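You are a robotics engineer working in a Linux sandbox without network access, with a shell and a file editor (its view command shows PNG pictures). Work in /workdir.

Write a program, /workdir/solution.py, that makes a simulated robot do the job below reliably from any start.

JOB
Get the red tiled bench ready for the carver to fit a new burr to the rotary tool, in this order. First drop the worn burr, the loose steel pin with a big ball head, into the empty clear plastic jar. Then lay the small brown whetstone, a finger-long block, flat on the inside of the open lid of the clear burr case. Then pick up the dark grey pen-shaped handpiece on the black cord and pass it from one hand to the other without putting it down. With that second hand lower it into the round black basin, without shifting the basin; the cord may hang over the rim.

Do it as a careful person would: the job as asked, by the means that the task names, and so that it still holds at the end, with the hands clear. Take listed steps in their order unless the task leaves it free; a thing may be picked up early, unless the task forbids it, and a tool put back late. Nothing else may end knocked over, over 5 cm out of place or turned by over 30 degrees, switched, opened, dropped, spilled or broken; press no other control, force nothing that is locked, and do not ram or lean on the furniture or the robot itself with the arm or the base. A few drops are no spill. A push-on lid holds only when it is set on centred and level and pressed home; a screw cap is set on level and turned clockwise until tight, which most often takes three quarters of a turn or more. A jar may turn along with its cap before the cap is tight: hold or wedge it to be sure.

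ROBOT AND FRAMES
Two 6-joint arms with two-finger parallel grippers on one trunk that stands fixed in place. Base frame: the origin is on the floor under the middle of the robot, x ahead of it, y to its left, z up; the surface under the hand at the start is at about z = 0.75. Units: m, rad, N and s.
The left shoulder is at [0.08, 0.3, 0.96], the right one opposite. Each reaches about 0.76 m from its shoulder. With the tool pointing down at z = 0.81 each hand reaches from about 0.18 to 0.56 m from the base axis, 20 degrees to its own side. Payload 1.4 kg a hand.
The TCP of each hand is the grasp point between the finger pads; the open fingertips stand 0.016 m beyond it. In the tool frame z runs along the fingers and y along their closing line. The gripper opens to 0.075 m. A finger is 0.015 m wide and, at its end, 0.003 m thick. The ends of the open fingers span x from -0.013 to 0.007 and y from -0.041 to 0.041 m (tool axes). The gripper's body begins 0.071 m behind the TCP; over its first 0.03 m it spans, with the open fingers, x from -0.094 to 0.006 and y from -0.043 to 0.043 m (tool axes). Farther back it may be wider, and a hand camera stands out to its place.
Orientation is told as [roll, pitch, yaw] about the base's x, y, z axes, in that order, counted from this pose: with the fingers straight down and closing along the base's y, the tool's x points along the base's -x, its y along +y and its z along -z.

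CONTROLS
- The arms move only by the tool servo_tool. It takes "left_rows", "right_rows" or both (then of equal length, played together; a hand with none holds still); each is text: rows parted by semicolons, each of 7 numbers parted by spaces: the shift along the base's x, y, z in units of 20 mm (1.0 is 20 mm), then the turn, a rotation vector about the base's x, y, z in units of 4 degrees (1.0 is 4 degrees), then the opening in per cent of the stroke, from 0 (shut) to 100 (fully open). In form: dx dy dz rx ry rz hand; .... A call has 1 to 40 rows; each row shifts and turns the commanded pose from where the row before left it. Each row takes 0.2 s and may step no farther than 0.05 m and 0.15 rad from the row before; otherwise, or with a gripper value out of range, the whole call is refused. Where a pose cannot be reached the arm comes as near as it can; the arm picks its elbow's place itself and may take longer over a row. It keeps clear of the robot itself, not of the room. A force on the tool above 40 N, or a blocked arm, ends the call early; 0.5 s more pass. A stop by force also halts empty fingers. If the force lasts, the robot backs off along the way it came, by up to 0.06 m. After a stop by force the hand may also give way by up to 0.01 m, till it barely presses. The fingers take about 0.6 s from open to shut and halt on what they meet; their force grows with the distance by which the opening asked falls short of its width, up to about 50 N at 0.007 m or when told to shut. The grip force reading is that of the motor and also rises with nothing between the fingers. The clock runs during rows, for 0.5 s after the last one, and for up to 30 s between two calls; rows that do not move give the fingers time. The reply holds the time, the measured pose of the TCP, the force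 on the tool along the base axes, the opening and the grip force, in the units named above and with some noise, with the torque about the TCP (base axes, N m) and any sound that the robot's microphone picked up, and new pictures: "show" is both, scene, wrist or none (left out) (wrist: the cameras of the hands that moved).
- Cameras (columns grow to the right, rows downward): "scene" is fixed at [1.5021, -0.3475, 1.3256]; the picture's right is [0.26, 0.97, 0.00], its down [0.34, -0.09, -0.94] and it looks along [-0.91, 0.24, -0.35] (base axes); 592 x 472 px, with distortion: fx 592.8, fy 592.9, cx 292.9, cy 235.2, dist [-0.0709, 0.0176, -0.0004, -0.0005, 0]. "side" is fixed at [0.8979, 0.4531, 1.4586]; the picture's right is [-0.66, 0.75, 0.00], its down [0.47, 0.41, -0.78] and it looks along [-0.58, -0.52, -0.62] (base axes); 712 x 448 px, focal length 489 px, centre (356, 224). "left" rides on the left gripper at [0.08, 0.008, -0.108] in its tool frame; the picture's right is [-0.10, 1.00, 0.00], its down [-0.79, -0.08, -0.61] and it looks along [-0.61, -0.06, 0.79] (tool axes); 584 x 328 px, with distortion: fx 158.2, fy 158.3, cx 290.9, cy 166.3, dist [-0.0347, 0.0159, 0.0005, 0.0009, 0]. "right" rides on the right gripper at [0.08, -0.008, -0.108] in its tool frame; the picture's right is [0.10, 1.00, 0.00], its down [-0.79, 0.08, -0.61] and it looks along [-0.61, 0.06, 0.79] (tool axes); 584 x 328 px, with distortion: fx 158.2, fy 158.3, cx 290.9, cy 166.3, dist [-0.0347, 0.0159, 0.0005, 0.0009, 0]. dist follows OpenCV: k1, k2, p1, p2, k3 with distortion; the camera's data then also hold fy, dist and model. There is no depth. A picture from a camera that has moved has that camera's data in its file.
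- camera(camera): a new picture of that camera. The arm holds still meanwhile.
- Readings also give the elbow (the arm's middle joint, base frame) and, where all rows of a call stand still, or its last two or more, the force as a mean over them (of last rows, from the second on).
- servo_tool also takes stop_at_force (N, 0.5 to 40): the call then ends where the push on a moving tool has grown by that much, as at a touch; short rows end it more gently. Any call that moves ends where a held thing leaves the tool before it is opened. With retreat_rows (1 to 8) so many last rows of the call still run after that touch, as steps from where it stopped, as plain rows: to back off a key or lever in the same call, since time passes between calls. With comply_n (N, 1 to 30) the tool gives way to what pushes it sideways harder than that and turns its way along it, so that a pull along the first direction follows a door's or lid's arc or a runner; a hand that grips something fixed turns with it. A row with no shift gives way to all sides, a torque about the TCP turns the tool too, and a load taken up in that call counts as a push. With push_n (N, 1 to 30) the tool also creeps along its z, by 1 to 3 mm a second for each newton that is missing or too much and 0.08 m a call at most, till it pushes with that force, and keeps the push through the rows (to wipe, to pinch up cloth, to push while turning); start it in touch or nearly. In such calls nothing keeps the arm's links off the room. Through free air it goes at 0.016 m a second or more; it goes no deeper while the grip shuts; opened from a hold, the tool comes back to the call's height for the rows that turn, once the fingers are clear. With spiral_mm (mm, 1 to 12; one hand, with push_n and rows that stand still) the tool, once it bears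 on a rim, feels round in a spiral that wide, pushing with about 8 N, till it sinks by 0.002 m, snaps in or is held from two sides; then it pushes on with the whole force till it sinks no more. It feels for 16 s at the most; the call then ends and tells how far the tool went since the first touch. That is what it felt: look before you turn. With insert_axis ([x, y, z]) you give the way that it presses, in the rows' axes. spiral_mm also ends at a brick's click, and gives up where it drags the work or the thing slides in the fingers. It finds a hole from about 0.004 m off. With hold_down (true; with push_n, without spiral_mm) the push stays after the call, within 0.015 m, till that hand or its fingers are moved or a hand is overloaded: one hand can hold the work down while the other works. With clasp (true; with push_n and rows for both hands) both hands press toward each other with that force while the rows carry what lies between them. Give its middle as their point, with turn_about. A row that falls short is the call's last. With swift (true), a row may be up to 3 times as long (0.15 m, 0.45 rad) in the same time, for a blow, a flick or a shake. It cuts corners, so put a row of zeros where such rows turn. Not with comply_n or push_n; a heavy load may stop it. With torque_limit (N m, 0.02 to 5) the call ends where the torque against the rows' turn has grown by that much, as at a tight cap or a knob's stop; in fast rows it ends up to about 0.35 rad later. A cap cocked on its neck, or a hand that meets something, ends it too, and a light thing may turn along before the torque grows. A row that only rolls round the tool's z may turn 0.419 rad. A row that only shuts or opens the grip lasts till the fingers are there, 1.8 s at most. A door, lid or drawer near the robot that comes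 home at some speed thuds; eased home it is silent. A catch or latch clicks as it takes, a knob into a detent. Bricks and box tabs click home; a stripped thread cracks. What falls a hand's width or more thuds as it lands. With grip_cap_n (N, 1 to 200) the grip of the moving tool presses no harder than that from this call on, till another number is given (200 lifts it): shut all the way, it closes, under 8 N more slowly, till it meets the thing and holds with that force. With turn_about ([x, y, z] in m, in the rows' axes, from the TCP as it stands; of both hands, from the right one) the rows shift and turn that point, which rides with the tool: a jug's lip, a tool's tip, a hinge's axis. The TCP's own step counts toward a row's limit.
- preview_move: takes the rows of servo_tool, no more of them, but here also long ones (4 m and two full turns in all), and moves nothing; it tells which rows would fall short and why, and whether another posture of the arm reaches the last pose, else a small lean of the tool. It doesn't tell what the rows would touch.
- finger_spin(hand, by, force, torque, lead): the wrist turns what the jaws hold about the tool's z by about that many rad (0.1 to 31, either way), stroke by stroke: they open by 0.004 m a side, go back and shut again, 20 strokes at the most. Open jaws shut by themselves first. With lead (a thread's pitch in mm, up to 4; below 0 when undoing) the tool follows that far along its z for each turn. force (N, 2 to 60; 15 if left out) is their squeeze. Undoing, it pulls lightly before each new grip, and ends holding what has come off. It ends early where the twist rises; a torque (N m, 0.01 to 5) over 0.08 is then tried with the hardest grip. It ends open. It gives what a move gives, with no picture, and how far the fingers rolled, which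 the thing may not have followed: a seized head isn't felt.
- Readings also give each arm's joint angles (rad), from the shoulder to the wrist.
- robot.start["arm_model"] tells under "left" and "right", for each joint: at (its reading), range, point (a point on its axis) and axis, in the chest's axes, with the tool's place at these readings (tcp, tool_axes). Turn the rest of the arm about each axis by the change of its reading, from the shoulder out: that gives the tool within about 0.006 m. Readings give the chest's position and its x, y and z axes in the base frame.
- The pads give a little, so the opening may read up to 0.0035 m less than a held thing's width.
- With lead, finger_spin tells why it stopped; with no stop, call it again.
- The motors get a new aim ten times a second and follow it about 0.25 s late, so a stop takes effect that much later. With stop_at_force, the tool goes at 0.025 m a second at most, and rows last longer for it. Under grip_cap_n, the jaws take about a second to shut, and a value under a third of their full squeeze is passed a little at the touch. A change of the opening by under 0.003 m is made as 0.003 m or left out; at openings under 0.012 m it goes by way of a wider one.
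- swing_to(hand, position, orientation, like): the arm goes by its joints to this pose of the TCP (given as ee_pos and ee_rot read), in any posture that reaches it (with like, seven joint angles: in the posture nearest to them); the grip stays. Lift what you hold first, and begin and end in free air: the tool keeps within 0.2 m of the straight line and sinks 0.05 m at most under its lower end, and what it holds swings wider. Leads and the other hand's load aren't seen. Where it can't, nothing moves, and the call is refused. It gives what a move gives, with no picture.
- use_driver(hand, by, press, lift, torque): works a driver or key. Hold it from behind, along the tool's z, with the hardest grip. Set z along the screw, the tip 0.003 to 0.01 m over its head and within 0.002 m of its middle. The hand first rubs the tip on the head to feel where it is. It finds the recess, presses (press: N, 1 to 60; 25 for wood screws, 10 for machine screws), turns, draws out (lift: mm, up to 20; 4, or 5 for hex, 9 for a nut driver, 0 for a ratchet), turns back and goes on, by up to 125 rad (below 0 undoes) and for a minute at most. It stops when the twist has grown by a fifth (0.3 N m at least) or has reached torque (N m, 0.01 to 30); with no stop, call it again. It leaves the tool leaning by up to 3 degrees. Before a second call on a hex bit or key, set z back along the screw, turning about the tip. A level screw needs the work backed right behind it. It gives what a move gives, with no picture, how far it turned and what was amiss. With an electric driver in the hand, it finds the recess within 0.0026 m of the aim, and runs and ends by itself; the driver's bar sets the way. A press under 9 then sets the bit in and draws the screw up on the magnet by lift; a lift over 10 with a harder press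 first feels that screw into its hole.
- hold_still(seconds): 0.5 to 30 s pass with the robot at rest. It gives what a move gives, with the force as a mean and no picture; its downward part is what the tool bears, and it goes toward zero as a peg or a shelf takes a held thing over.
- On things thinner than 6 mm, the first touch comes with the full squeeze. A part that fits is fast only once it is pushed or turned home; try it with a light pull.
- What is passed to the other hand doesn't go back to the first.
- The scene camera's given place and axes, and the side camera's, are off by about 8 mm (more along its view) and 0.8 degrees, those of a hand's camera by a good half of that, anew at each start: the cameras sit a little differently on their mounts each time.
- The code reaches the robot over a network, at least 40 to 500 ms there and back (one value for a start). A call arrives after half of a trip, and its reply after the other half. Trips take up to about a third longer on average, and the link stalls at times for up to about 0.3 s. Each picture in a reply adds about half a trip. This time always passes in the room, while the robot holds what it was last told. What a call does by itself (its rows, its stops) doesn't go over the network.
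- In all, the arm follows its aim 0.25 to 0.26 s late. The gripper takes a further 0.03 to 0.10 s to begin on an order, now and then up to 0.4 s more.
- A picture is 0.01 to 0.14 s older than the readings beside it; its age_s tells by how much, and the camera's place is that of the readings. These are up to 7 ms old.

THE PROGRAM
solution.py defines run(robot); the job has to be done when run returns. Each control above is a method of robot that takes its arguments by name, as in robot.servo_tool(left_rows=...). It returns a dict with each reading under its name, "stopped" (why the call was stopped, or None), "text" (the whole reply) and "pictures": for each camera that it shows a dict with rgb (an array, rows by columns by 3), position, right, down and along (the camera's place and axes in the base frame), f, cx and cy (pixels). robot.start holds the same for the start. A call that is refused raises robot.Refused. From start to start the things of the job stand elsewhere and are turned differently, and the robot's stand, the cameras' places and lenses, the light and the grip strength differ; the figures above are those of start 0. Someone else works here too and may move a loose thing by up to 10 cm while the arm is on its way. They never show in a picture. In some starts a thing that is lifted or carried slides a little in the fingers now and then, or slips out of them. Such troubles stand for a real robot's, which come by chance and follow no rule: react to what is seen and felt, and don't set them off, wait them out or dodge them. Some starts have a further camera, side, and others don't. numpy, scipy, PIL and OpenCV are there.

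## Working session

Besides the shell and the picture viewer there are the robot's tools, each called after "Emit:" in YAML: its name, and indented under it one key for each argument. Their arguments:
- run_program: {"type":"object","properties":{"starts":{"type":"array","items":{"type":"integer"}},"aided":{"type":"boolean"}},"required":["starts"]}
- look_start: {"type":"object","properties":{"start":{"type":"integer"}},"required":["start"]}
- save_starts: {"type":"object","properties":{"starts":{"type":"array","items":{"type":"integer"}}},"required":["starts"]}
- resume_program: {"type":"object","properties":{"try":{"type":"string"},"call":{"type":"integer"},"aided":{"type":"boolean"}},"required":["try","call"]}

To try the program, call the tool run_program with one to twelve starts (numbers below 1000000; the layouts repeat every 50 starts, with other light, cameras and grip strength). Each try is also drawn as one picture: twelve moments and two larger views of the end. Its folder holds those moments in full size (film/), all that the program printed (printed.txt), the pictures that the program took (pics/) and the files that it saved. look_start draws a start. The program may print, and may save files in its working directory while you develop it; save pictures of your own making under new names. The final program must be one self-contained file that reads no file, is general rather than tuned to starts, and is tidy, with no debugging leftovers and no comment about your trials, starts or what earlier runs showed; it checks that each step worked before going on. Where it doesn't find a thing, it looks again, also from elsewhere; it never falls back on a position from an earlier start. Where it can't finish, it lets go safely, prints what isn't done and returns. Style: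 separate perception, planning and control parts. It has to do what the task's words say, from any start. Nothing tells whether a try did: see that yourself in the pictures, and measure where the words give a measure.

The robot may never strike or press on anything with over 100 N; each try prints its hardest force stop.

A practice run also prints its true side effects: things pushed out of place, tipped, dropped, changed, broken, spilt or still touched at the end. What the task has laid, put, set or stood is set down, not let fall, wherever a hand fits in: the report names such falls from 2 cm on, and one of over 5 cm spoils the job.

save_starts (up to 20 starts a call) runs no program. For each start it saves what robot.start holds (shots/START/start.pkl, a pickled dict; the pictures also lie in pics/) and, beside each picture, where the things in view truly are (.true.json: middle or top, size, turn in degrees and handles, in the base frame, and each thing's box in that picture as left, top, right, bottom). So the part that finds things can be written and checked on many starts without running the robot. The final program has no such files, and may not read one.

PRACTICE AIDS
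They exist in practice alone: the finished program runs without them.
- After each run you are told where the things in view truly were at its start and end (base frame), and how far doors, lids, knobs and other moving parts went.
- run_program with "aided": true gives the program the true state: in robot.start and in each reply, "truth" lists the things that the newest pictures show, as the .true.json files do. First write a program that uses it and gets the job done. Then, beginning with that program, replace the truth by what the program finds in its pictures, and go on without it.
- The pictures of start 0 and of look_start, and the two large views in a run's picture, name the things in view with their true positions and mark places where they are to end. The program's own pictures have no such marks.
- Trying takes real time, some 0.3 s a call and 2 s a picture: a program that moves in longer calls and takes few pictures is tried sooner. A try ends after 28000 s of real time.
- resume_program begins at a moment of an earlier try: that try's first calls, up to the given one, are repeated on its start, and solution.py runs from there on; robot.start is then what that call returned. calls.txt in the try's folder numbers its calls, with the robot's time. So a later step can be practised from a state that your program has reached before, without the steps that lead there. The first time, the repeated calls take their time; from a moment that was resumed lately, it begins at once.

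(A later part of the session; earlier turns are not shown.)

View /tmp/a.png

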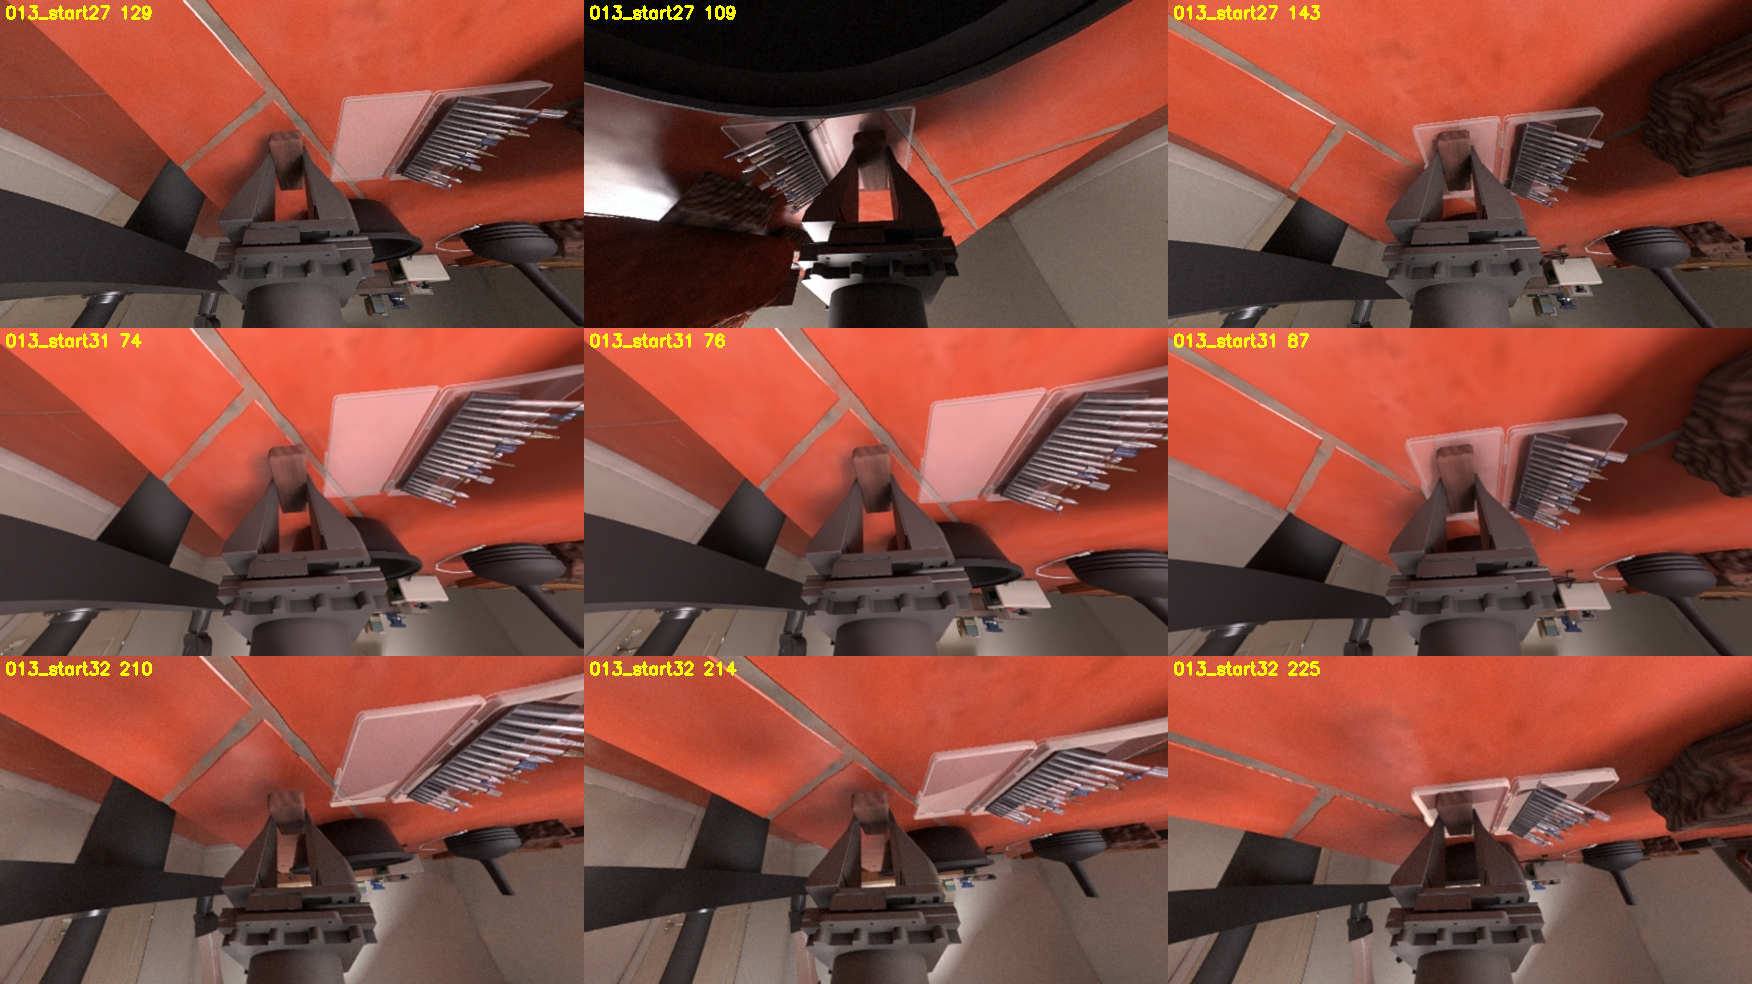

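```bash
cd /workdir && ls && wc -l src/*.py && cat src/a_head.py && cat src/e_job.py
```

```text
__pycache__
build.sh
dev
pics
runs
shots
solution.py
src
start0
  181 src/a_head.py
  444 src/b_perc.py
  273 src/c_plan.py
  167 src/d_ctrl.py
  310 src/e_job.py
 1375 total
"""Readies the carver's bench: the worn burr into the jar, the whetstone onto the case's lid, and the
handpiece from one hand to the other and into the basin.

Everything is found with the hand cameras, and looked at again from close by before it is touched.
"""
import copy
import math
from dataclasses import dataclass, replace

import cv2
import numpy as np
from scipy.optimize import least_squares
from scipy.spatial.transform import Rotation

# Sizes of the things (m).
BENCH_Z = 0.75
SAFE_Z = BENCH_Z + 0.14
BURR_LENGTH, BURR_SHANK, BURR_BALL = 0.052, 0.003, 0.007
JAR_RADIUS, JAR_HEIGHT = 0.04, 0.094
STONE_LENGTH, STONE_WIDTH, STONE_HEIGHT = 0.078, 0.028, 0.014
LID_LENGTH, LID_WIDTH, LID_FLOOR, RACK_START, RACK_HEIGHT = 0.116, 0.074, 0.004, 0.055, 0.04
PEN_LENGTH, PEN_RADIUS = 0.156, 0.0135
PEN_PROFILE = ([-0.067, -0.01, -0.004], [0.0072, 0.0128, PEN_RADIUS])
BASIN_RADIUS, BASIN_HEIGHT, BASIN_FLOOR, BASIN_FLOOR_RADIUS, BASIN_MOUTH_RADIUS = 0.113, 0.072, 0.004, 0.082, 0.102
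BOTTLE_RADIUS, BOTTLE_HEIGHT = 0.018, 0.098

# What the things take up: radius and height, or the span along their x, half their width, and height.
ROUND_BULK = {"jar": (JAR_RADIUS, JAR_HEIGHT), "basin": (BASIN_RADIUS, BASIN_HEIGHT),
              "bottle": (BOTTLE_RADIUS, BOTTLE_HEIGHT)}
OBLONG_BULK = {"burr": (-BURR_LENGTH / 2, BURR_LENGTH / 2, BURR_BALL / 2, BURR_BALL),
               "stone": (-STONE_LENGTH / 2, STONE_LENGTH / 2, STONE_WIDTH / 2, STONE_HEIGHT),
               "handpiece": (-PEN_LENGTH / 2, PEN_LENGTH / 2, PEN_RADIUS, 2 * PEN_RADIUS),
               "lid": (RACK_START, 1.5 * LID_WIDTH, LID_LENGTH / 2, RACK_HEIGHT),
               "shoulder beam": (-0.08, 0.17, 0.43, 0.11)}

# The hand (m, tool frame).
STROKE = 0.075
TIP = 0.016
FINGER_DEPTH = [-0.07, -0.062, -0.045, -0.02, 0.0, TIP]
FINGER_FRONT = [-0.098, -0.098, -0.062, -0.034, -0.016, -0.008]
FINGER_THICKNESS = [0.026, 0.026, 0.022, 0.013, 0.006, 0.003]
FINGER_BACK = 0.007

DOWN = np.diag([-1.0, 1.0, -1.0])
AHEAD, LEFT, UP = np.eye(3)


class Setback(Exception):
    """An attempt at a step has failed; the step may be tried again."""


# ----------------------------------------------------------------------------------------------
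# Geometry
# ----------------------------------------------------------------------------------------------

def turn(vector):
    return Rotation.from_rotvec(vector).as_matrix()


def turn_vector(matrix):
    return Rotation.from_matrix(matrix).as_rotvec()


def unit(vector):
    return vector / np.linalg.norm(vector)


def heading(yaw):
    return np.array([math.cos(yaw), math.sin(yaw), 0.0])


def circle(count):
    return np.array([heading(2 * math.pi * k / count) for k in range(count)])


def wrapped(angle, period=2 * math.pi):
    return (angle + period / 2) % period - period / 2


def at_height(xy, z):
    return np.array([xy[0], xy[1], z])


def box_corners(xs, ys, zs):
    return np.array([(x, y, z) for x in xs for y in ys for z in zs])


def slant(yaw=0.0, pitch=0.0, roll=0.0):
    """Axes whose x is raised by pitch, which are then rolled about the level x and turned by yaw."""
    return turn(yaw * UP) @ turn(roll * AHEAD) @ turn(-pitch * LEFT)


def attitude(yaw=0.0, pitch=0.0, roll=0.0):
    """Tool axes: the fingers swing ahead by pitch, then leftward by roll, and all turns by yaw."""
    return slant(yaw, pitch, roll) @ DOWN


def lean_and_yaw(axes):
    """Splits tool axes into the shortest turn from straight down and the yaw that goes before it."""
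    normal = np.cross(-UP, axes[:, 2])
    size = np.linalg.norm(normal)
    lean = normal / size * math.atan2(size, -axes[2, 2]) if size > 1e-9 else np.zeros(3)
    upright = turn(-lean) @ axes
    return lean, math.atan2(-upright[1, 0], -upright[0, 0])


@dataclass
class Pose:
    position: np.ndarray
    axes: np.ndarray

    def to_base(self, points):
        return np.asarray(points) @ self.axes.T + self.position

    def to_local(self, points):
        return (np.asarray(points) - self.position) @ self.axes

    def __matmul__(self, local):
        """Where a pose is that is given in this one's frame."""
        return Pose(self.to_base(local.position), self.axes @ local.axes)

    @property
    def inverse(self):
        return Pose(-self.position @ self.axes, self.axes.T)

    def shifted(self, shift):
        return Pose(self.position + shift, self.axes)

    def moved(self, local_shift):
        return self.shifted(self.axes @ local_shift)

    def backed_off(self, distance):
        return self.moved(-distance * UP)

    def raised_to(self, height):
        return self.shifted(max(0.0, height - self.position[2]) * UP)

    def towards(self, other, share):
        """The tool's pose part way to another; the yaw never passes through the wrist's blind side."""
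        (lean0, yaw0), (lean1, yaw1) = lean_and_yaw(self.axes), lean_and_yaw(other.axes)
        axes = turn(lean0 + share * (lean1 - lean0)) @ attitude(yaw0 + share * (yaw1 - yaw0))
        return Pose(self.position + share * (other.position - self.position), axes)


BENCH = Pose(BENCH_Z * UP, np.eye(3))


@dataclass
class Thing:
    """A thing on a plane: its middle (x, y), the way its x points, how well it matched, and how far
    above the plane it seems to stand."""
    xy: np.ndarray
    yaw: float = 0.0
    score: float = 0.0
    rise: float = 0.0

    def on(self, plane=BENCH):
        """The frame at the middle of its foot."""
        return plane @ Pose(at_height(self.xy, self.rise), slant(self.yaw))

    def apart(self, other):
        return float(np.linalg.norm(self.xy - other.xy))


def finger_points(opening):
    """Points on the hull of each of the two fingers, in the tool frame."""
    depth = np.linspace(-0.07, TIP, 10)
    front = np.interp(depth, FINGER_DEPTH, FINGER_FRONT)
    thickness = np.interp(depth, FINGER_DEPTH, FINGER_THICKNESS)
    return [np.array([(x, side * (opening / 2 + y), z) for z, far, thick in zip(depth, front, thickness)
                      for x in np.linspace(far, FINGER_BACK, 2 + int(-far / 0.015)) for y in (0, thick)])
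            for side in (-1, 1)]


def bulk_points(name):
    """Points on the hull of a thing, in its own frame."""
    if name in ROUND_BULK:
        radius, height = ROUND_BULK[name]
        return np.vstack([radius * circle(16) + z * UP for z in (0, height)])
    back, front, half_width, height = OBLONG_BULK[name]
    return box_corners(np.linspace(back, front, 5), (-half_width, half_width), (0, height))


# ----------------------------------------------------------------------------------------------
# The job
# ----------------------------------------------------------------------------------------------

class Job:
    """The steps. Each may be called again after a setback, and then goes on from how things stand."""

    LOOKS = 6
    AGREEMENT = 0.008
    SEATING_SQUEEZE = 6
    OTHER_VANTAGES = [(0.0, 0.0, 0.0), (-0.08, 0.0, 0.02), (0.0, -0.1, 0.02), (0.0, 0.1, 0.02), (0.08, 0.0, 0.02)]

    def __init__(self, robot):
        link = Link(robot)
        self.arms = {side: Arm(link, side) for side in (-1, 1)}
        self.start_views = {side: arm.view_of(robot.start) for side, arm in self.arms.items()}
        self.scene = Scene()
        self.second_hand = None
        self.offers = []
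        self.passed = False

    def arm_near(self, name):
        return self.arms[1 if self.scene.things[name].xy[1] > 0 else -1]

    def rest(self, arm):
        arm.travel(plan_rest(arm.side), height=BENCH_Z + 0.18)

    def approach(self, arm, goal):
        """Goes to a goal; the whetstone, which is heavy and breaks, is carried no higher than it has to be."""
        if arm.is_near(goal):
            arm.move(arm.corrected(goal), step=0.015)
        elif arm.grip is STONE_GRIP:
            points = np.vstack([hand_points(arm.opening), arm.held.to_base(bulk_points("stone"))])
            arm.pass_through(plan_low_carry(arm.pose, goal, points, self.scene.others("stone")), step=0.02)
        else:
            arm.travel(goal)

    # Looking

    def survey_with(self, arm, thorough):
        views = []
        for pose in plan_survey(arm.side, arm.reach, thorough):
            arm.travel(pose)
            views.append(arm.snapshot())
        self.rest(arm)
        return views

    def survey(self):
        """Finds how the cameras sit on the hands, and where the things are."""
        views = {side: [] for side in self.arms}
        for thorough in (False, True):
            for side, arm in self.arms.items():
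                arm.set_opening(STROKE)
                taken = self.survey_with(arm, thorough)
                arm.mount = camera_mount([self.start_views[side]] + taken)
                views[side] += [view.mounted(arm.mount) for view in taken]
            for name in OUTLINES:
                holder = {"burr": "jar", "stone": "lid"}.get(name)
                sides = [self.arm_near(holder).side] if holder in self.scene.things else views
                self.scene.search(name, [view for side in sides for view in views[side]])
            missing = [name for name in OUTLINES if name not in self.scene.things and name != "bottle"]
            if not missing:
                return
        raise Setback("not found: " + ", ".join(missing))

    def spot(self, arm, name):
        """Looks for a thing from above where it was, then from around there, then all over the bench."""
        for shift in self.OTHER_VANTAGES:
            arm.travel(plan_vantage(name, self.scene.things[name], arm.reach, shift))
            if self.scene.track(name, arm.look()):
                return True
        return self.scene.search(name, [view.mounted(arm.mount) for view in self.survey_with(arm, True)])

    def find(self, arm, name):
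        if not self.spot(arm, name):
            raise Setback(f"the {name} is nowhere to be seen")

    def confirm(self, arm, name, holder, in_place):
        """Looks from several sides for a thing in its holder, and failing that on the bench around it."""
        for shift in self.OTHER_VANTAGES[:4]:
            arm.travel(plan_vantage(holder, self.scene.things[holder], arm.reach, shift))
            view = arm.look()
            if self.scene.track(holder, view) and in_place(view):
                return
        if self.spot(arm, name):
            raise Setback(f"the {name} has missed the {holder}")
        print(f"The {name} can't be made out at the {holder}, but it isn't on the bench either.")

    def home_in(self, arm, name, plan, vantage, look):
        """Plans a pose for a thing and looks from close to it, until two looks in a row agree."""
        goal = plan(self.scene.things[name])
        leeway = np.array([0.014 if name in ("stone", "handpiece") else self.AGREEMENT, self.AGREEMENT])
        for _ in range(self.LOOKS):
            self.approach(arm, arm.reach.eased(vantage(goal)))
            before, thing = self.scene.things[name], self.scene.track(name, look())
            if thing is None:
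                self.find(arm, name)
                goal = plan(self.scene.things[name])
                continue
            swung = abs(wrapped(thing.yaw - before.yaw, math.pi)) > 0.2
            goal = plan(thing) if swung or thing.apart(before) > 0.02 else carried_along(goal, before, thing)
            shift = before.on().to_local(thing.on().position)[:2]
            if not swung and np.linalg.norm(shift / leeway) < 1:
                return goal
            leeway = leeway * 1.15
        raise Setback(f"the looks at the {name} don't agree")

    def check_unmoved(self, name, view, leeway):
        if self.scene.has_left(name, view, leeway):
            raise Setback(f"the {name} has moved")

    def look_past_load(self, arm):
        """A view with the held thing blanked out, after noting how far it has slid in the fingers."""
        arm.check_hold()
        view = arm.look()
        arm.held = slid_in_hand(view, arm.grip.name, arm.held)
        return view.without((view.pose @ arm.held).to_base(bulk_points(arm.grip.name)))

    # Picking

    def pick(self, arm, grip):
        name = grip.name
        self.find(arm, name)
        grasp = self.home_in(arm, name, lambda thing: plan_grasp(grip, thing, arm.reach, self.scene.others(name, "burr")),
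                             lambda goal: goal.shifted(slant(self.scene.things[name].yaw) @ grip.look_from), arm.look)
        thing = self.scene.things[name]
        arm.set_opening(grip.opening)
        arm.settle(grasp.shifted(grip.look_from[2] * UP))
        arm.feel_down(grasp)
        self.check_unmoved(name, arm.look(), 0.02 if name != "handpiece" else 0.05)
        arm.close_on(grip, in_hand(grasp, thing))
        arm.move(arm.aim.shifted(0.035 * UP), step=0.008)
        self.look_past_load(arm)

    def recover(self):
        """After a setback: an empty hand opens and withdraws, and what it lost is looked for below it."""
        if all(arm.holding for arm in self.arms.values()):
            self.leave_handpiece_to(self.second_hand)
        for arm in sorted(self.arms.values(), key=lambda arm: arm.holding):
            if arm.holding:
                arm.move(arm.reach.eased(arm.aim.shifted(0.035 * UP)))
                continue
            if arm.grip:
                self.scene.things[arm.grip.name].xy = (arm.pose @ arm.held).position[:2]
                arm.release()
            arm.move(arm.reach.eased(arm.aim.backed_off(0.04)))
            arm.set_opening(STROKE)
            self.rest(arm)

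    def let_go(self):
        """Sets down what is still held where it was taken from, and withdraws the hands."""
        for arm in self.arms.values():
            if arm.holding:
                grip = arm.grip
                spot = plan_grasp(grip, self.scene.things[grip.name], arm.reach, {})
                arm.travel(spot.shifted(0.04 * UP))
                arm.feel_down(spot, spare=0.03)
                arm.release()
        self.recover()

    # The steps

    def burr_into_jar(self):
        arm = self.arm_near("jar")
        if not arm.holding:
            self.pick(arm, BURR_GRIP)
        self.find(arm, "jar")
        drop = self.home_in(arm, "jar", lambda jar: plan_burr_drop(arm.held, jar, arm.reach, self.scene.others("jar")),
                            lambda goal: goal.shifted((0.015, 0, 0.05)), lambda: self.look_past_load(arm))
        arm.settle(drop.shifted(0.035 * UP))
        arm.settle(drop, within=0.005, rounds=2)
        self.check_unmoved("jar", self.look_past_load(arm), 0.015)
        arm.release()
        arm.move(arm.aim.shifted(0.04 * UP))
        seen = self.scene.burr_in_jar(arm.look())
        arm.set_opening(STROKE)
        self.scene.things["burr"].xy = self.scene.things["jar"].xy
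        if not seen:
            self.confirm(arm, "burr", "jar", self.scene.burr_in_jar)
        del self.scene.things["burr"]
        self.rest(arm)

    def stone_onto_lid(self):
        things = self.scene.things
        arm = self.arm_near("lid")
        if not arm.holding:
            self.find(arm, "lid")
            if self.scene.stone_on_lid(arm.look()):
                return self.rest(arm)
            self.pick(arm, STONE_GRIP)
        arm.squeeze = arm.FULL_SQUEEZE
        lay = self.home_in(arm, "lid",
                           lambda lid: plan_stone_laying(arm.held, arm.pose, lid, arm.reach, self.scene.others("stone")),
                           lambda goal: beside_lid(goal, things["lid"]), lambda: self.look_past_load(arm))
        arm.settle(beside_lid(lay, things["lid"]), within=0.005, rounds=1)
        arm.move(arm.corrected(lay.shifted(0.022 * UP)), step=0.015)
        arm.squeeze = self.SEATING_SQUEEZE
        arm.feel_down(lay)
        self.check_unmoved("lid", self.look_past_load(arm), 0.02)
        things["stone"] = Thing(things["lid"].xy, things["lid"].yaw + math.pi / 2)
        arm.release()
        arm.move(arm.reach.eased(arm.aim.shifted(0.05 * UP)))
        arm.set_opening(STROKE)
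        self.confirm(arm, "stone", "lid", self.scene.stone_on_lid)
        self.rest(arm)

    def reach_for(self, giver, taker):
        """Brings the second hand's open fingers round the handpiece, sighting it anew at each stage."""
        handpiece = giver.pose @ giver.held
        taker.travel(plan_take(handpiece, taker.side).backed_off(TAKE_STANDOFFS[0]), height=BENCH_Z + 0.2)
        taker.set_opening(MIDDLE_GRIP.opening)
        span = 0.045
        for standoff in TAKE_STANDOFFS + (0.0,) * 3:
            taker.settle(plan_take(handpiece, taker.side).backed_off(standoff), within=0.003 + 0.1 * standoff)
            giver.check_hold()
            seen = sight_handpiece(taker.look(), handpiece, span)
            if seen is None:
                if span > 0.02 and standoff < TAKE_STANDOFFS[0]:
                    break
                continue
            handpiece, span = seen, 0.018
            offset = taker.pose.to_local(plan_take(handpiece, taker.side).position)
            if (np.abs(offset) < (0.005, 0.004, 0.006)).all():
                return handpiece
        raise Setback("the second hand can't make out the handpiece")

    def pass_handpiece(self, giver, taker):
        things = self.scene.things
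        offer = plan_offer(giver.held, things["handpiece"], taker.side, giver.reach, taker.reach,
                           self.scene.others("handpiece"), self.offers)
        self.offers.append(offer)
        giver.move(giver.reach.eased(giver.corrected(giver.pose.raised_to(BENCH_Z + 0.1))))
        giver.move(giver.corrected(offer), step=0.012)
        giver.settle(offer, within=0.004)
        giver.check_hold()
        handpiece = self.reach_for(giver, taker)
        taker.close_on(MIDDLE_GRIP, taker.pose.inverse @ squared_up(handpiece, taker.pose))
        giver.move(giver.aim.towards(giver.pose, 0.6))
        taker.move(taker.aim.shifted(0.012 * UP))
        taker.check_hold()
        self.leave_handpiece_to(taker)
        taker.check_hold()

    def leave_handpiece_to(self, taker):
        giver = self.arms[-taker.side]
        giver.release()
        self.passed = True
        giver.move(giver.aim.backed_off(0.07))
        self.rest(giver)

    def handpiece_into_basin(self):
        things = self.scene.things
        if self.second_hand is None:
            self.second_hand = self.arms[1 if things["basin"].xy[1] > things["handpiece"].xy[1] else -1]
        taker = self.second_hand
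        giver = self.arms[-taker.side]
        if not self.passed:
            if not giver.holding:
                self.pick(giver, REAR_GRIP)
            self.pass_handpiece(giver, taker)
        elif not taker.holding:
            self.find(taker, "basin")
            if self.scene.handpiece_in_basin(taker.look()):
                print("The handpiece has slipped into the basin.")
                return self.rest(taker)
            self.pick(taker, MIDDLE_GRIP)
        lowered = self.home_in(taker, "basin", lambda basin: plan_lowering(taker.held, basin, taker.reach, {"basin": basin}),
                               lambda goal: goal.shifted((0.02, 0, 0.125)), lambda: self.look_past_load(taker))
        taker.settle(lowered.shifted(0.1 * UP), within=0.004, rounds=2)
        taker.move(taker.corrected(lowered.shifted(0.055 * UP)), step=0.008)
        taker.settle(lowered.shifted(0.045 * UP), within=0.003, rounds=2)
        taker.move(taker.corrected(lowered.shifted(0.025 * UP)), step=0.008)
        taker.feel_down(lowered, load=2.0)
        taker.check_hold()
        taker.release()
        taker.move(taker.aim.backed_off(0.09))
        taker.set_opening(STROKE)
        things["handpiece"] = Thing(things["basin"].xy)
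        self.confirm(taker, "handpiece", "basin", self.scene.handpiece_in_basin)
        self.rest(taker)


def attempt(what, action):
    """Whether an action went through without a setback."""
    try:
        action()
    except Setback as setback:
        print(f"Setback in {what}: {setback}.")
        return False
    return True


def run(robot):
    job = Job(robot)
    steps = [("finding the things", job.survey),
             ("dropping the burr into the jar", job.burr_into_jar),
             ("laying the whetstone on the lid", job.stone_onto_lid),
             ("passing the handpiece and lowering it into the basin", job.handpiece_into_basin)]
    for index, (what, step) in enumerate(steps):
        for _ in range(6):
            if attempt(what, step):
                break
            attempt("withdrawing", job.recover)
        else:
            attempt("letting go", job.let_go)
            print("Not done: " + "; ".join(what for what, _ in steps[index:]) + ".")
            return
    print("Done.")
```

```bash
cd /workdir && cat src/b_perc.py
```

```text
# ----------------------------------------------------------------------------------------------
# Perception
# ----------------------------------------------------------------------------------------------

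class View:
    """A hand camera's picture, as channels in which things stand out from the red bench.

    pale is high where a pixel isn't red, whatever its brightness; dull also grows with darkness;
    brown is like dull but stays low in white glare; grey is like dull but linear, so that blur doesn't
    shift its edges; busy is high on fine texture.
    """

    def __init__(self, picture, pose, opening):
        self.picture, self.pose, self.opening = picture, pose, opening
        self.axes = np.column_stack([picture[key] for key in ("right", "down", "along")])
        self.position = np.array(picture["position"], float)
        smooth = cv2.GaussianBlur(picture["rgb"].astype(np.float32), (0, 0), 0.6)
        red, green, blue = cv2.split(np.log(smooth + 10))
        pale = (green + blue) / 2 - red
        grain = np.abs(red - cv2.GaussianBlur(red, (0, 0), 1.5))
        self.channels = {"pale": pale, "dull": pale - 0.9 * red, "brown": np.minimum(pale, -0.45) - red,
                         "dark": -red, "bright": (green + blue) / 2, "yellow": green - blue,
                         "grey": smooth @ np.float32([-1.7, 0.5, 0.5]) / 200,
                         "busy": np.log(cv2.GaussianBlur(grain, (0, 0), 2.5) + 0.01)}

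    def pixels(self, points):
        """Where points of the base frame show; far outside the picture for those out of its field."""
        local = (points - self.position) @ self.axes
        depth = np.maximum(local[..., 2], 0.3 * np.hypot(local[..., 0], local[..., 1]) + 1e-6)
        x, y = local[..., 0] / depth, local[..., 1] / depth
        k1, k2, p1, p2, k3 = self.picture.get("dist", [0.0] * 5)
        r2 = x * x + y * y
        gain = 1 + r2 * (k1 + r2 * (k2 + r2 * k3))
        column = self.picture["f"] * (x * gain + 2 * p1 * x * y + p2 * (r2 + 2 * x * x))
        row = self.picture.get("fy", self.picture["f"]) * (y * gain + p1 * (r2 + 2 * y * y) + 2 * p2 * x * y)
        return np.stack([column + self.picture["cx"], row + self.picture["cy"]], -1)

    def sample(self, channel, points):
        """The channel at a 2-D array of points; NaN where nothing is seen."""
        return cv2.remap(self.channels[channel], self.pixels(points).astype(np.float32), None, cv2.INTER_LINEAR,
                         borderValue=math.nan)

    def blanked(self, mask):
        view = copy.copy(self)
        view.channels = {name: np.where(mask, np.float32(math.nan), values) for name, values in self.channels.items()}
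        return view

    def without(self, *hulls):
        """The view with the convex hulls of some sets of points blanked out."""
        mask = np.zeros(self.picture["rgb"].shape[:2], np.uint8)
        for points in hulls:
            hull = cv2.convexHull(np.round(self.pixels(points)).astype(np.int32))
            cv2.fillConvexPoly(mask, hull, 1)
            cv2.polylines(mask, [hull], True, 1, 3)
        return self.blanked(mask)

    def without_black(self):
        red = self.picture["rgb"][..., 0].copy()
        return self.blanked(cv2.medianBlur(red, 11) < 0.27 * np.percentile(red, 75))

    def mounted(self, mount):
        """The view from where the camera really sits on the hand, with the hand blanked out."""
        view = copy.copy(self)
        view.position = self.position + self.pose.axes @ mount
        body = box_corners((-0.094, 0.008), (-0.052, 0.052), (-0.13, -0.062))
        return view.without(*[self.pose.to_base(part) for part in (body, *finger_points(self.opening))])


def camera_mount(views):
    """How far a camera sits from its given place, in the tool frame, from where it sees the open fingers."""
    ticks = np.arange(-0.018, 0.0181, 0.0012)
    shifts = box_corners(ticks, ticks, ticks)
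    contrasts = []
    for view in views:
        edges, normals = [], []
        for side in (-1, 1):
            face = side * (view.opening / 2 + 0.0007)
            for z in np.linspace(-0.02, 0.012, 6):
                edges += [(0.005, face + side * np.interp(z, FINGER_DEPTH, FINGER_THICKNESS), z),
                          (np.interp(z, FINGER_DEPTH, FINGER_FRONT), face, z)]
                normals += [(0, side, 0.6), (0, -side, 0)]
            edges += [(0.005, face + side * 0.001, TIP - 0.003)] * 2
            normals += [(0.8, 0, 0.6)] * 2
        inner, outer = (view.sample("dark", view.pose.to_base(edges + gap * np.array(normals) - shifts[:, None]))
                        for gap in (-0.0012, 0.0012))
        contrasts.append(np.nan_to_num(inner - outer))
    fit = 2 * np.tanh(np.max(contrasts, axis=0) / 0.5).sum(axis=1) - ((shifts / 0.012) ** 2).sum(axis=1)
    weights = np.exp(fit - fit.max())
    return weights @ shifts / weights.sum()


@dataclass
class Edge:
    """A stretch of a thing's outline: the channel is higher at the inner points than at the outer ones.

    With several levels the channel's least value over them counts, which leaves an upright thing's footprint.
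    A stretch that doesn't always show has a least_fit.
    """
    channel: str
    inner: np.ndarray
    outer: np.ndarray
    levels: tuple
    contrast: float
    bias: float = 0.0
    least_fit: float = -1.0


@dataclass
class Outline:
    """What a thing looks like from above, and how finely it is searched for.

    A fit of least_score counts where the thing is expected, one of sure_score anywhere.
    """
    edges: list
    step: float
    least_score: float
    sure_score: float = 1.0
    period: float = 0.0
    yaw_step: float = 0.0


def straight_edge(channel, start, end, inset, outset, levels, contrast, count=7):
    """An edge that runs anticlockwise round the thing."""
    points = np.linspace(start, end, count)
    normal = unit(np.array([end[1] - start[1], start[0] - end[0]]))
    return Edge(channel, points - inset * normal, points + outset * normal, levels, contrast)


def round_edges(channel, inner, outer, levels, contrast):
    return [Edge(channel, inner * arc, outer * arc, levels, contrast) for arc in np.split(circle(36)[:, :2], 4)]


def mirrored(*points):
    return np.array([(x, side * y) for x, y in points for side in (-1, 1)])


def burr_outline():
    """A thin line that stops at both ends, unlike the joints between the tiles."""
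    level, half = (BURR_SHANK,), BURR_LENGTH / 2 - 0.004
    edges = []
    for side in (-1, 1):
        end = np.array([(side * (half - inset), 0) for inset in (0, 0.004, 0.008)])
        beyond = end + (side * 0.017, 0)
        beside = np.vstack([beyond + (0, 0.009), beyond - (0, 0.009)])
        edges += [straight_edge("pale", (-side * half, 0), (side * half, 0), 0, 0.0055, level, 0.15),
                  Edge("pale", end, beyond, level, 0.15),
                  Edge("pale", beside, np.vstack([beyond, beyond]), level, 0.08, bias=0.14)]
    return Outline(edges, 0.0015, 0.78, 0.86, math.pi, math.radians(6))


def burr_in_jar_outline():
    half, level = BURR_LENGTH / 2 - 0.006, (BURR_BALL,)
    edges = [straight_edge("bright", (-side * half, 0), (side * half, 0), 0, 0.005, level, 0.1) for side in (-1, 1)]
    return Outline(edges, 0.0015, 0.7, 1.0, math.pi, math.radians(6))


def stone_outline(channel, levels, contrast):
    """The end toward the robot may lie at the bench's edge and merge with the floor."""
    x, y, gap = STONE_LENGTH / 2, STONE_WIDTH / 2, 0.0045
    sides = [((gap - x, -y), (x - gap, -y)), ((x - gap, y), (gap - x, y)),
             ((x, gap - y), (x, y - gap)), ((-x, y - gap), (-x, gap - y))]
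    edges = [straight_edge(channel, *side, gap, gap, levels, contrast) for side in sides]
    edges[-1].least_fit = 0.55
    return Outline(edges, 0.003, 0.66, 0.72, math.pi, math.radians(7.5))


def held_stone_outline():
    """The end toward the camera, which the fingers don't hide."""
    x, y = STONE_LENGTH / 2, STONE_WIDTH / 2 - 0.005
    edges = [straight_edge(channel, (-x, y), (-x, -y), 0.003, 0.003, (0.0,), 0.7) for channel in ("dark", "dull")]
    return Outline(edges, 0.001, 0.4)


def lid_outline():
    """The lid's x points over the hinge to the tray, where the rack of burrs makes a fine texture."""
    x, y, gap, level = LID_WIDTH / 2, LID_LENGTH / 2, 0.005, (LID_FLOOR,)
    sides = [((-x, y - gap), (-x, gap - y)), ((gap - x, -y), (x + 0.02, -y)), ((x + 0.02, y), (gap - x, y))]
    edges = [straight_edge("pale", *side, gap, gap, level, 0.15) for side in sides]
    rack = np.linspace((0.085, -0.035), (0.085, 0.035), 5)
    edges.append(Edge("busy", rack, rack - (0.09, 0), level, 0.6))
    return Outline(edges, 0.004, 0.5, 0.66, 2 * math.pi, math.radians(6))


def handpiece_edges(first, last, contrast):
    """The nose's end and the flanks up to a station; the handpiece's x points from its nose to its cord."""
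    level, nose = (PEN_RADIUS,), mirrored((-0.062, 0.004))
    edges = [Edge("dull", np.vstack([nose, nose]), mirrored((-0.073, 0.008), (-0.086, 0.003)), level, contrast),
             Edge("dull", nose, mirrored((-0.04, 0.006)), level, 0.3, bias=0.6)]
    for stations in np.split(np.linspace(first, last, 12), 2):
        radii = np.interp(stations, *PEN_PROFILE)
        edges += [Edge("dull", np.column_stack([stations, side * (radii - 0.004)]),
                       np.column_stack([stations, side * (radii + 0.005)]), level, contrast) for side in (-1, 1)]
    return edges


def handpiece_outline():
    tail = Edge("dull", mirrored((0.065, 0.007)), mirrored((0.11, 0.012)), (PEN_RADIUS,), 0.4)
    return Outline(handpiece_edges(-0.062, 0.07, 0.4) + [tail], 0.003, 0.62, 0.72, 2 * math.pi, math.radians(4))


def handpiece_front_outline():
    """Its flanks may merge with the dark hand that holds it."""
    *edges, left, right = handpiece_edges(-0.062, 0.0, 0.7)
    left.least_fit = right.least_fit = 0.4
    return Outline(edges + [left, right], 0.002, 0.5, 1.0, 2 * math.pi, math.radians(4))


def handpiece_in_basin_outline():
    level = (PEN_RADIUS,)
    edges = [straight_edge("bright", (0.015 - side * 0.04, -side * PEN_RADIUS), (0.015 + side * 0.04, -side * PEN_RADIUS),
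                           0.009, 0.008, level, 0.3) for side in (-1, 1)]
    return Outline(edges, 0.003, 0.82, 1.0, math.pi, math.radians(6))


OUTLINES = {
    "basin": Outline(round_edges("dull", BASIN_RADIUS - 0.016, BASIN_RADIUS + 0.016, (BASIN_HEIGHT,), 0.6),
                     0.005, 0.5, 0.55),
    "lid": lid_outline(),
    "handpiece": handpiece_outline(),
    "jar": Outline(round_edges("pale", JAR_RADIUS - 0.013, JAR_RADIUS + 0.007, (0.0, JAR_HEIGHT), 0.2),
                   0.003, 0.5, 0.6),
    "bottle": Outline(round_edges("yellow", 0.004, 0.03, (0.8 * BOTTLE_HEIGHT,), 0.8), 0.003, 0.6, 0.6),
    "stone": stone_outline("brown", (0.0, STONE_HEIGHT), 0.25),
    "burr": burr_outline(),
}
BURR_IN_JAR = burr_in_jar_outline()
HANDPIECE_IN_BASIN = handpiece_in_basin_outline()
STONE_ON_LID = stone_outline("dark", (STONE_HEIGHT,), 0.12)
HELD_OUTLINES = {"burr": replace(OUTLINES["burr"], least_score=0.5), "stone": held_stone_outline()}
HANDPIECE_FRONT = handpiece_front_outline()
UNSEEN_FIT = 0.3


def outline_scores(view, outline, plane, xs, ys, yaws):
    """How well the outline fits at each yaw and each place of a square grid on the plane, 1 at best."""
    step = xs[1] - xs[0]
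    margin = math.ceil(max(np.linalg.norm([*edge.inner, *edge.outer], axis=1).max() for edge in outline.edges) / step)
    ticks = [values[0] + step * np.arange(-margin, len(values) + margin) for values in (xs, ys)]
    ground = plane.to_base(np.concatenate(np.meshgrid(*ticks, [0.0], indexing="ij"), -1))
    plans = {(channel, levels): np.min([view.sample(channel, ground + z * plane.axes[:, 2]) for z in levels], axis=0)
             for channel, levels in {(edge.channel, edge.levels) for edge in outline.edges}}
    scores = []
    for yaw in yaws:
        rotation = slant(yaw)[:2, :2]
        fits = []
        for edge in outline.edges:
            inner, outer = (np.array([plans[edge.channel, edge.levels][i:i + len(xs), j:j + len(ys)]
                                      for i, j in np.round(points @ rotation.T / step).astype(int) + margin])
                            for points in (edge.inner, edge.outer))
            contrast = np.tanh((inner - outer + edge.bias) / edge.contrast)
            fits.append(np.maximum(np.nan_to_num(contrast, nan=UNSEEN_FIT).mean(axis=0), edge.least_fit))
        scores.append(0.75 * np.mean(fits, axis=0) + 0.25 * np.min(fits, axis=0))
    return np.array(scores)


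def locate(view, outline, around, span, yaw_doubt=math.pi, plane=BENCH):
    """The best fit of an outline on the plane, within span (along x and y) and yaw_doubt of a guess."""
    yaw, yaw_doubt = (around.yaw, yaw_doubt) if yaw_doubt < outline.period / 2 else (0.0, outline.period / 2)
    yaws = yaw + np.linspace(-yaw_doubt, yaw_doubt, 1 + 2 * math.ceil(yaw_doubt / (outline.yaw_step or 1)))
    xs, ys = (middle + outline.step * np.arange(-count, count + 1)
              for middle, count in zip(around.xy, np.ceil(np.ones(2) * span / outline.step)))
    scores = outline_scores(view, outline, plane, xs, ys, yaws)
    k, i, j = np.unravel_index(scores.argmax(), scores.shape)
    ticks = outline.step * np.linspace(-3, 3, 19)
    xs, ys = xs[i] + ticks, ys[j] + ticks
    yaws = np.unique(yaws[k] + min(outline.yaw_step, yaw_doubt) * np.linspace(-1.5, 1.5, 9))
    scores = outline_scores(view, outline, plane, xs, ys, yaws)
    weights = np.exp((scores - scores.max()) / 0.025)
    weights /= weights.sum()
    return Thing(np.array([weights.sum((0, 2)) @ xs, weights.sum((0, 1)) @ ys]),
                 wrapped(weights.sum((1, 2)) @ yaws), float(scores.max()))


def shows(view, outline, frame, span, yaw_doubt):
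    """Whether the outline fits about where the frame is."""
    return locate(view, outline, Thing(np.zeros(2)), span, yaw_doubt, frame).score >= outline.least_score


def fit_size(view, outline, thing):
    """Refines a fit by letting the bench seem nearer or farther, as it does when the hand's tilt is read wrongly."""
    rises = np.linspace(-0.025, 0.025, 7)
    fits = [locate(view, outline, thing, 0.03, outline.yaw_step, BENCH.shifted(rise * UP)) for rise in rises]
    scores = np.array([fit.score for fit in fits]) - 100 * rises ** 2
    weights = np.exp((scores - scores.max()) / 0.025)
    return Thing(weights @ [fit.xy for fit in fits] / weights.sum(), fits[scores.argmax()].yaw, scores.max())


def fit_contour(view, channel, guess, points, normals, doubt, reaches):
    """Lays a flat contour on the picture's edges, where the channel drops along its outward normals.

    doubt tells how far the guess of its frame may be off, along and about its axes. Returns the frame and
    the share of the points that lie on an edge.
    """
    steps = np.linspace(-1, 1, 61)

    def moved(change):
        return guess @ Pose((change * doubt)[:3], turn((change * doubt)[3:]))

    def misses(change):
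        return strength * ((view.pixels(moved(change).to_base(points)) - found) * across).sum(axis=1)

    best = np.zeros(6)
    for reach in reaches:
        frame = moved(best)
        spokes = frame.to_base(points[:, None] + reach * steps[:, None] * normals[:, None])
        profile = view.sample(channel, spokes)
        drop = np.nan_to_num(profile[:, :-10] - profile[:, 10:])
        found = view.pixels(spokes[np.arange(len(points)), 5 + (drop * (1 - 0.5 * steps[5:-5] ** 2)).argmax(axis=1)])
        strength = np.clip(drop.max(axis=1) / 0.2, 0, 1) * np.isfinite(profile[:, 15:-15]).all(axis=1)
        tangent = view.pixels(frame.to_base(points + 0.001 * np.cross(UP, normals))) - view.pixels(spokes[:, 30])
        across = tangent[:, ::-1] * (1, -1) / (np.linalg.norm(tangent, axis=1, keepdims=True) + 1e-9)
        best = least_squares(lambda change: np.append(np.arcsinh(misses(change) / 0.7), change), best).x
    return moved(best), np.mean((strength > 0.5) & (np.abs(misses(best)) < 1.5))


def fit_rim(view, name, thing):
    """Places the jar or the basin in space by the circle of its rim."""
    radius, height = ROUND_BULK[name]
    channel, reaches = ("pale", (0.012, 0.008, 0.006)) if name == "jar" else ("dull", (0.03, 0.02, 0.012))
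    guess = thing.on().shifted(height * UP)
    normals = circle(60)
    if name == "basin":
        wall_shows = ((view.position - guess.to_base(radius * normals)) * (normals - 0.35 * UP)).sum(axis=1) > 0
        normals = normals[~wall_shows]
    rim, agreeing = fit_contour(view, channel, guess, radius * normals, normals, (0.02, 0.02, 0.01, 0.06, 0.06, 0), reaches)
    return Thing(rim.position[:2], 0.0, (thing.score + agreeing) / 2, rim.position[2] - BENCH_Z - height)


def facing(view, handpiece):
    """The handpiece's frame, rolled about its axis so that its z points at the camera."""
    axis, centre = handpiece.axes[:, 0], handpiece.to_base(PEN_RADIUS * UP)
    sideways = unit(np.cross(view.position - centre, axis))
    return Pose(centre, np.column_stack([axis, sideways, np.cross(axis, sideways)])).moved(-PEN_RADIUS * UP)


def sight_handpiece(view, guess, span):
    """The frame of a handpiece in the air, or None; the width of its front tells how far off it is."""
    stations = np.linspace(-0.064, 0.006, 24)
    radii = np.interp(stations, *PEN_PROFILE)
    middle = np.array([stations.mean(), 0, PEN_RADIUS])
    points = [(station, side * radius, PEN_RADIUS) for side in (-1, 1) for station, radius in zip(stations, radii)]
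    points += [(PEN_PROFILE[0][0], y, PEN_RADIUS) for y in np.linspace(-0.005, 0.005, 6)]
    normals = np.repeat([-LEFT, LEFT, -AHEAD], [len(stations), len(stations), 6], axis=0)
    sightings = []
    for shift in np.linspace(-0.7, 0.7, 3) * span:
        plane = facing(view, guess.shifted(shift * unit(guess.to_base(middle) - view.position)))
        match = locate(view, HANDPIECE_FRONT, Thing(np.zeros(2)), span, min(10 * span, 0.3), plane)
        frame, agreeing = fit_contour(view, "grey", match.on(plane).moved(middle), points - middle, normals,
                                      (0.02, 0.01, 0.025, 0, 0.06, 0.15), (0.007, 0.005, 0.005))
        if match.score >= HANDPIECE_FRONT.least_score and agreeing > 0.5:
            sightings.append((match.score + agreeing, frame.moved(-middle)))
    return max(sightings, key=lambda sighting: sighting[0])[1] if sightings else None


def slid_in_hand(view, name, held):
    """Where a thing lies in the hand now, given where it lay; it can only have slid along the fingers' faces."""
    if name not in HELD_OUTLINES:
        return held
    match = locate(view, HELD_OUTLINES[name], Thing(np.zeros(2)), (0.02, 0.001), 0.05, view.pose @ held)
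    return held.moved(match.xy[0] * AHEAD) if match.score >= HELD_OUTLINES[name].least_score else held


class Scene:
    """Where the things on the bench were last seen."""

    REACHED_X, REACHED_Y = (0.23, 0.69), (-0.53, 0.53)
    SMALL_THINGS_X = 0.57
    CORD_SWING = math.radians(80)
    LOOKALIKES = {"burr": ("jar", "handpiece", "basin", "lid", "stone", "bottle"),
                  "stone": ("jar", "handpiece", "lid", "bottle"), "lid": ("basin",)}

    def __init__(self):
        self.things = {}

    def others(self, *names):
        return {name: thing for name, thing in self.things.items() if name not in names}

    def _match(self, name, view, around, span, yaw_doubt):
        view = view.without(*[thing.on().to_base(bulk_points(other)) for other, thing in self.things.items()
                              if other in self.LOOKALIKES.get(name, ())])
        thing = locate(view, OUTLINES[name], around, span, yaw_doubt)
        if name in ("jar", "basin"):
            return fit_rim(view, name, thing)
        return fit_size(view, OUTLINES[name], thing) if name in ("stone", "lid") else thing

    def _match_widely(self, name, view, around, span, yaw_doubt):
        """A sure match in the part of a window that the hands can work in, or None."""
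        low, high = np.transpose([self.REACHED_X, self.REACHED_Y])
        if name in ("burr", "stone"):
            view, high = view.without_black(), (self.SMALL_THINGS_X, high[1])
        low, high = (np.clip(around.xy + sign * span, low, high) for sign in (-1, 1))
        thing = self._match(name, view, Thing((low + high) / 2, around.yaw), (high - low) / 2 + 0.001, yaw_doubt)
        return thing if thing.score >= OUTLINES[name].sure_score else None

    def _rematch(self, name, view, span):
        """The match within span of a thing's last place, and a clearly better one around there or None."""
        near_doubt, wide_doubt = (0.2, 0.8) if name in ("handpiece", "lid") else (math.pi, math.pi)
        near = self._match(name, view, self.things[name], span, near_doubt)
        other = self._match_widely(name, view, self.things[name], 0.13, wide_doubt)
        return near, other if other and other.score >= near.score + 0.08 else None

    def search(self, name, views):
        """Looks for a thing on all of the bench that the views show well; nearer sightings count more."""
        sightings = []
        for view in views:
            around = Thing(np.array([np.mean(self.REACHED_X), view.position[1]]))
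            thing = self._match_widely(name, view, around, 0.28, self.CORD_SWING if name == "handpiece" else math.pi)
            if thing:
                sightings.append((thing.score - 0.4 * np.linalg.norm(thing.xy - view.position[:2]), thing))
        if sightings:
            self.things[name] = max(sightings, key=lambda sighting: sighting[0])[1]
        return bool(sightings)

    def track(self, name, view):
        """Looks for a thing where it was and around there. Returns it, or None."""
        near, other = self._rematch(name, view, 0.024)
        if other is None and near.score < OUTLINES[name].least_score:
            return None
        self.things[name] = other or near
        return self.things[name]

    def has_left(self, name, view, leeway):
        """Whether a thing, much of which the hand may hide, clearly shows farther off than leeway."""
        other = self._rematch(name, view, leeway)[1]
        if other is None or other.apart(self.things[name]) <= leeway:
            return False
        self.things[name] = other
        return True

    def burr_in_jar(self, view):
        return shows(view, BURR_IN_JAR, self.things["jar"].on(), 0.018, math.pi)

    def stone_on_lid(self, view):
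        """Whether the whetstone shows within the lid's walls."""
        floor = self.things["lid"].on() @ Pose(LID_FLOOR * UP, slant(math.pi / 2))
        stone = locate(view, STONE_ON_LID, Thing(np.zeros(2)), 0.022, 0.8, floor)
        extent = np.abs(floor.to_local(stone.on(floor).to_base(bulk_points("stone")))).max(axis=0)
        return stone.score >= STONE_ON_LID.least_score and (extent[:2] < (LID_LENGTH / 2, LID_WIDTH / 2)).all()

    def handpiece_in_basin(self, view):
        slope = self.things["basin"].on() @ Pose(0.02 * UP, slant(pitch=math.radians(20)))
        return shows(view, HANDPIECE_IN_BASIN, slope, (0.015, 0.04), 0.8)
```

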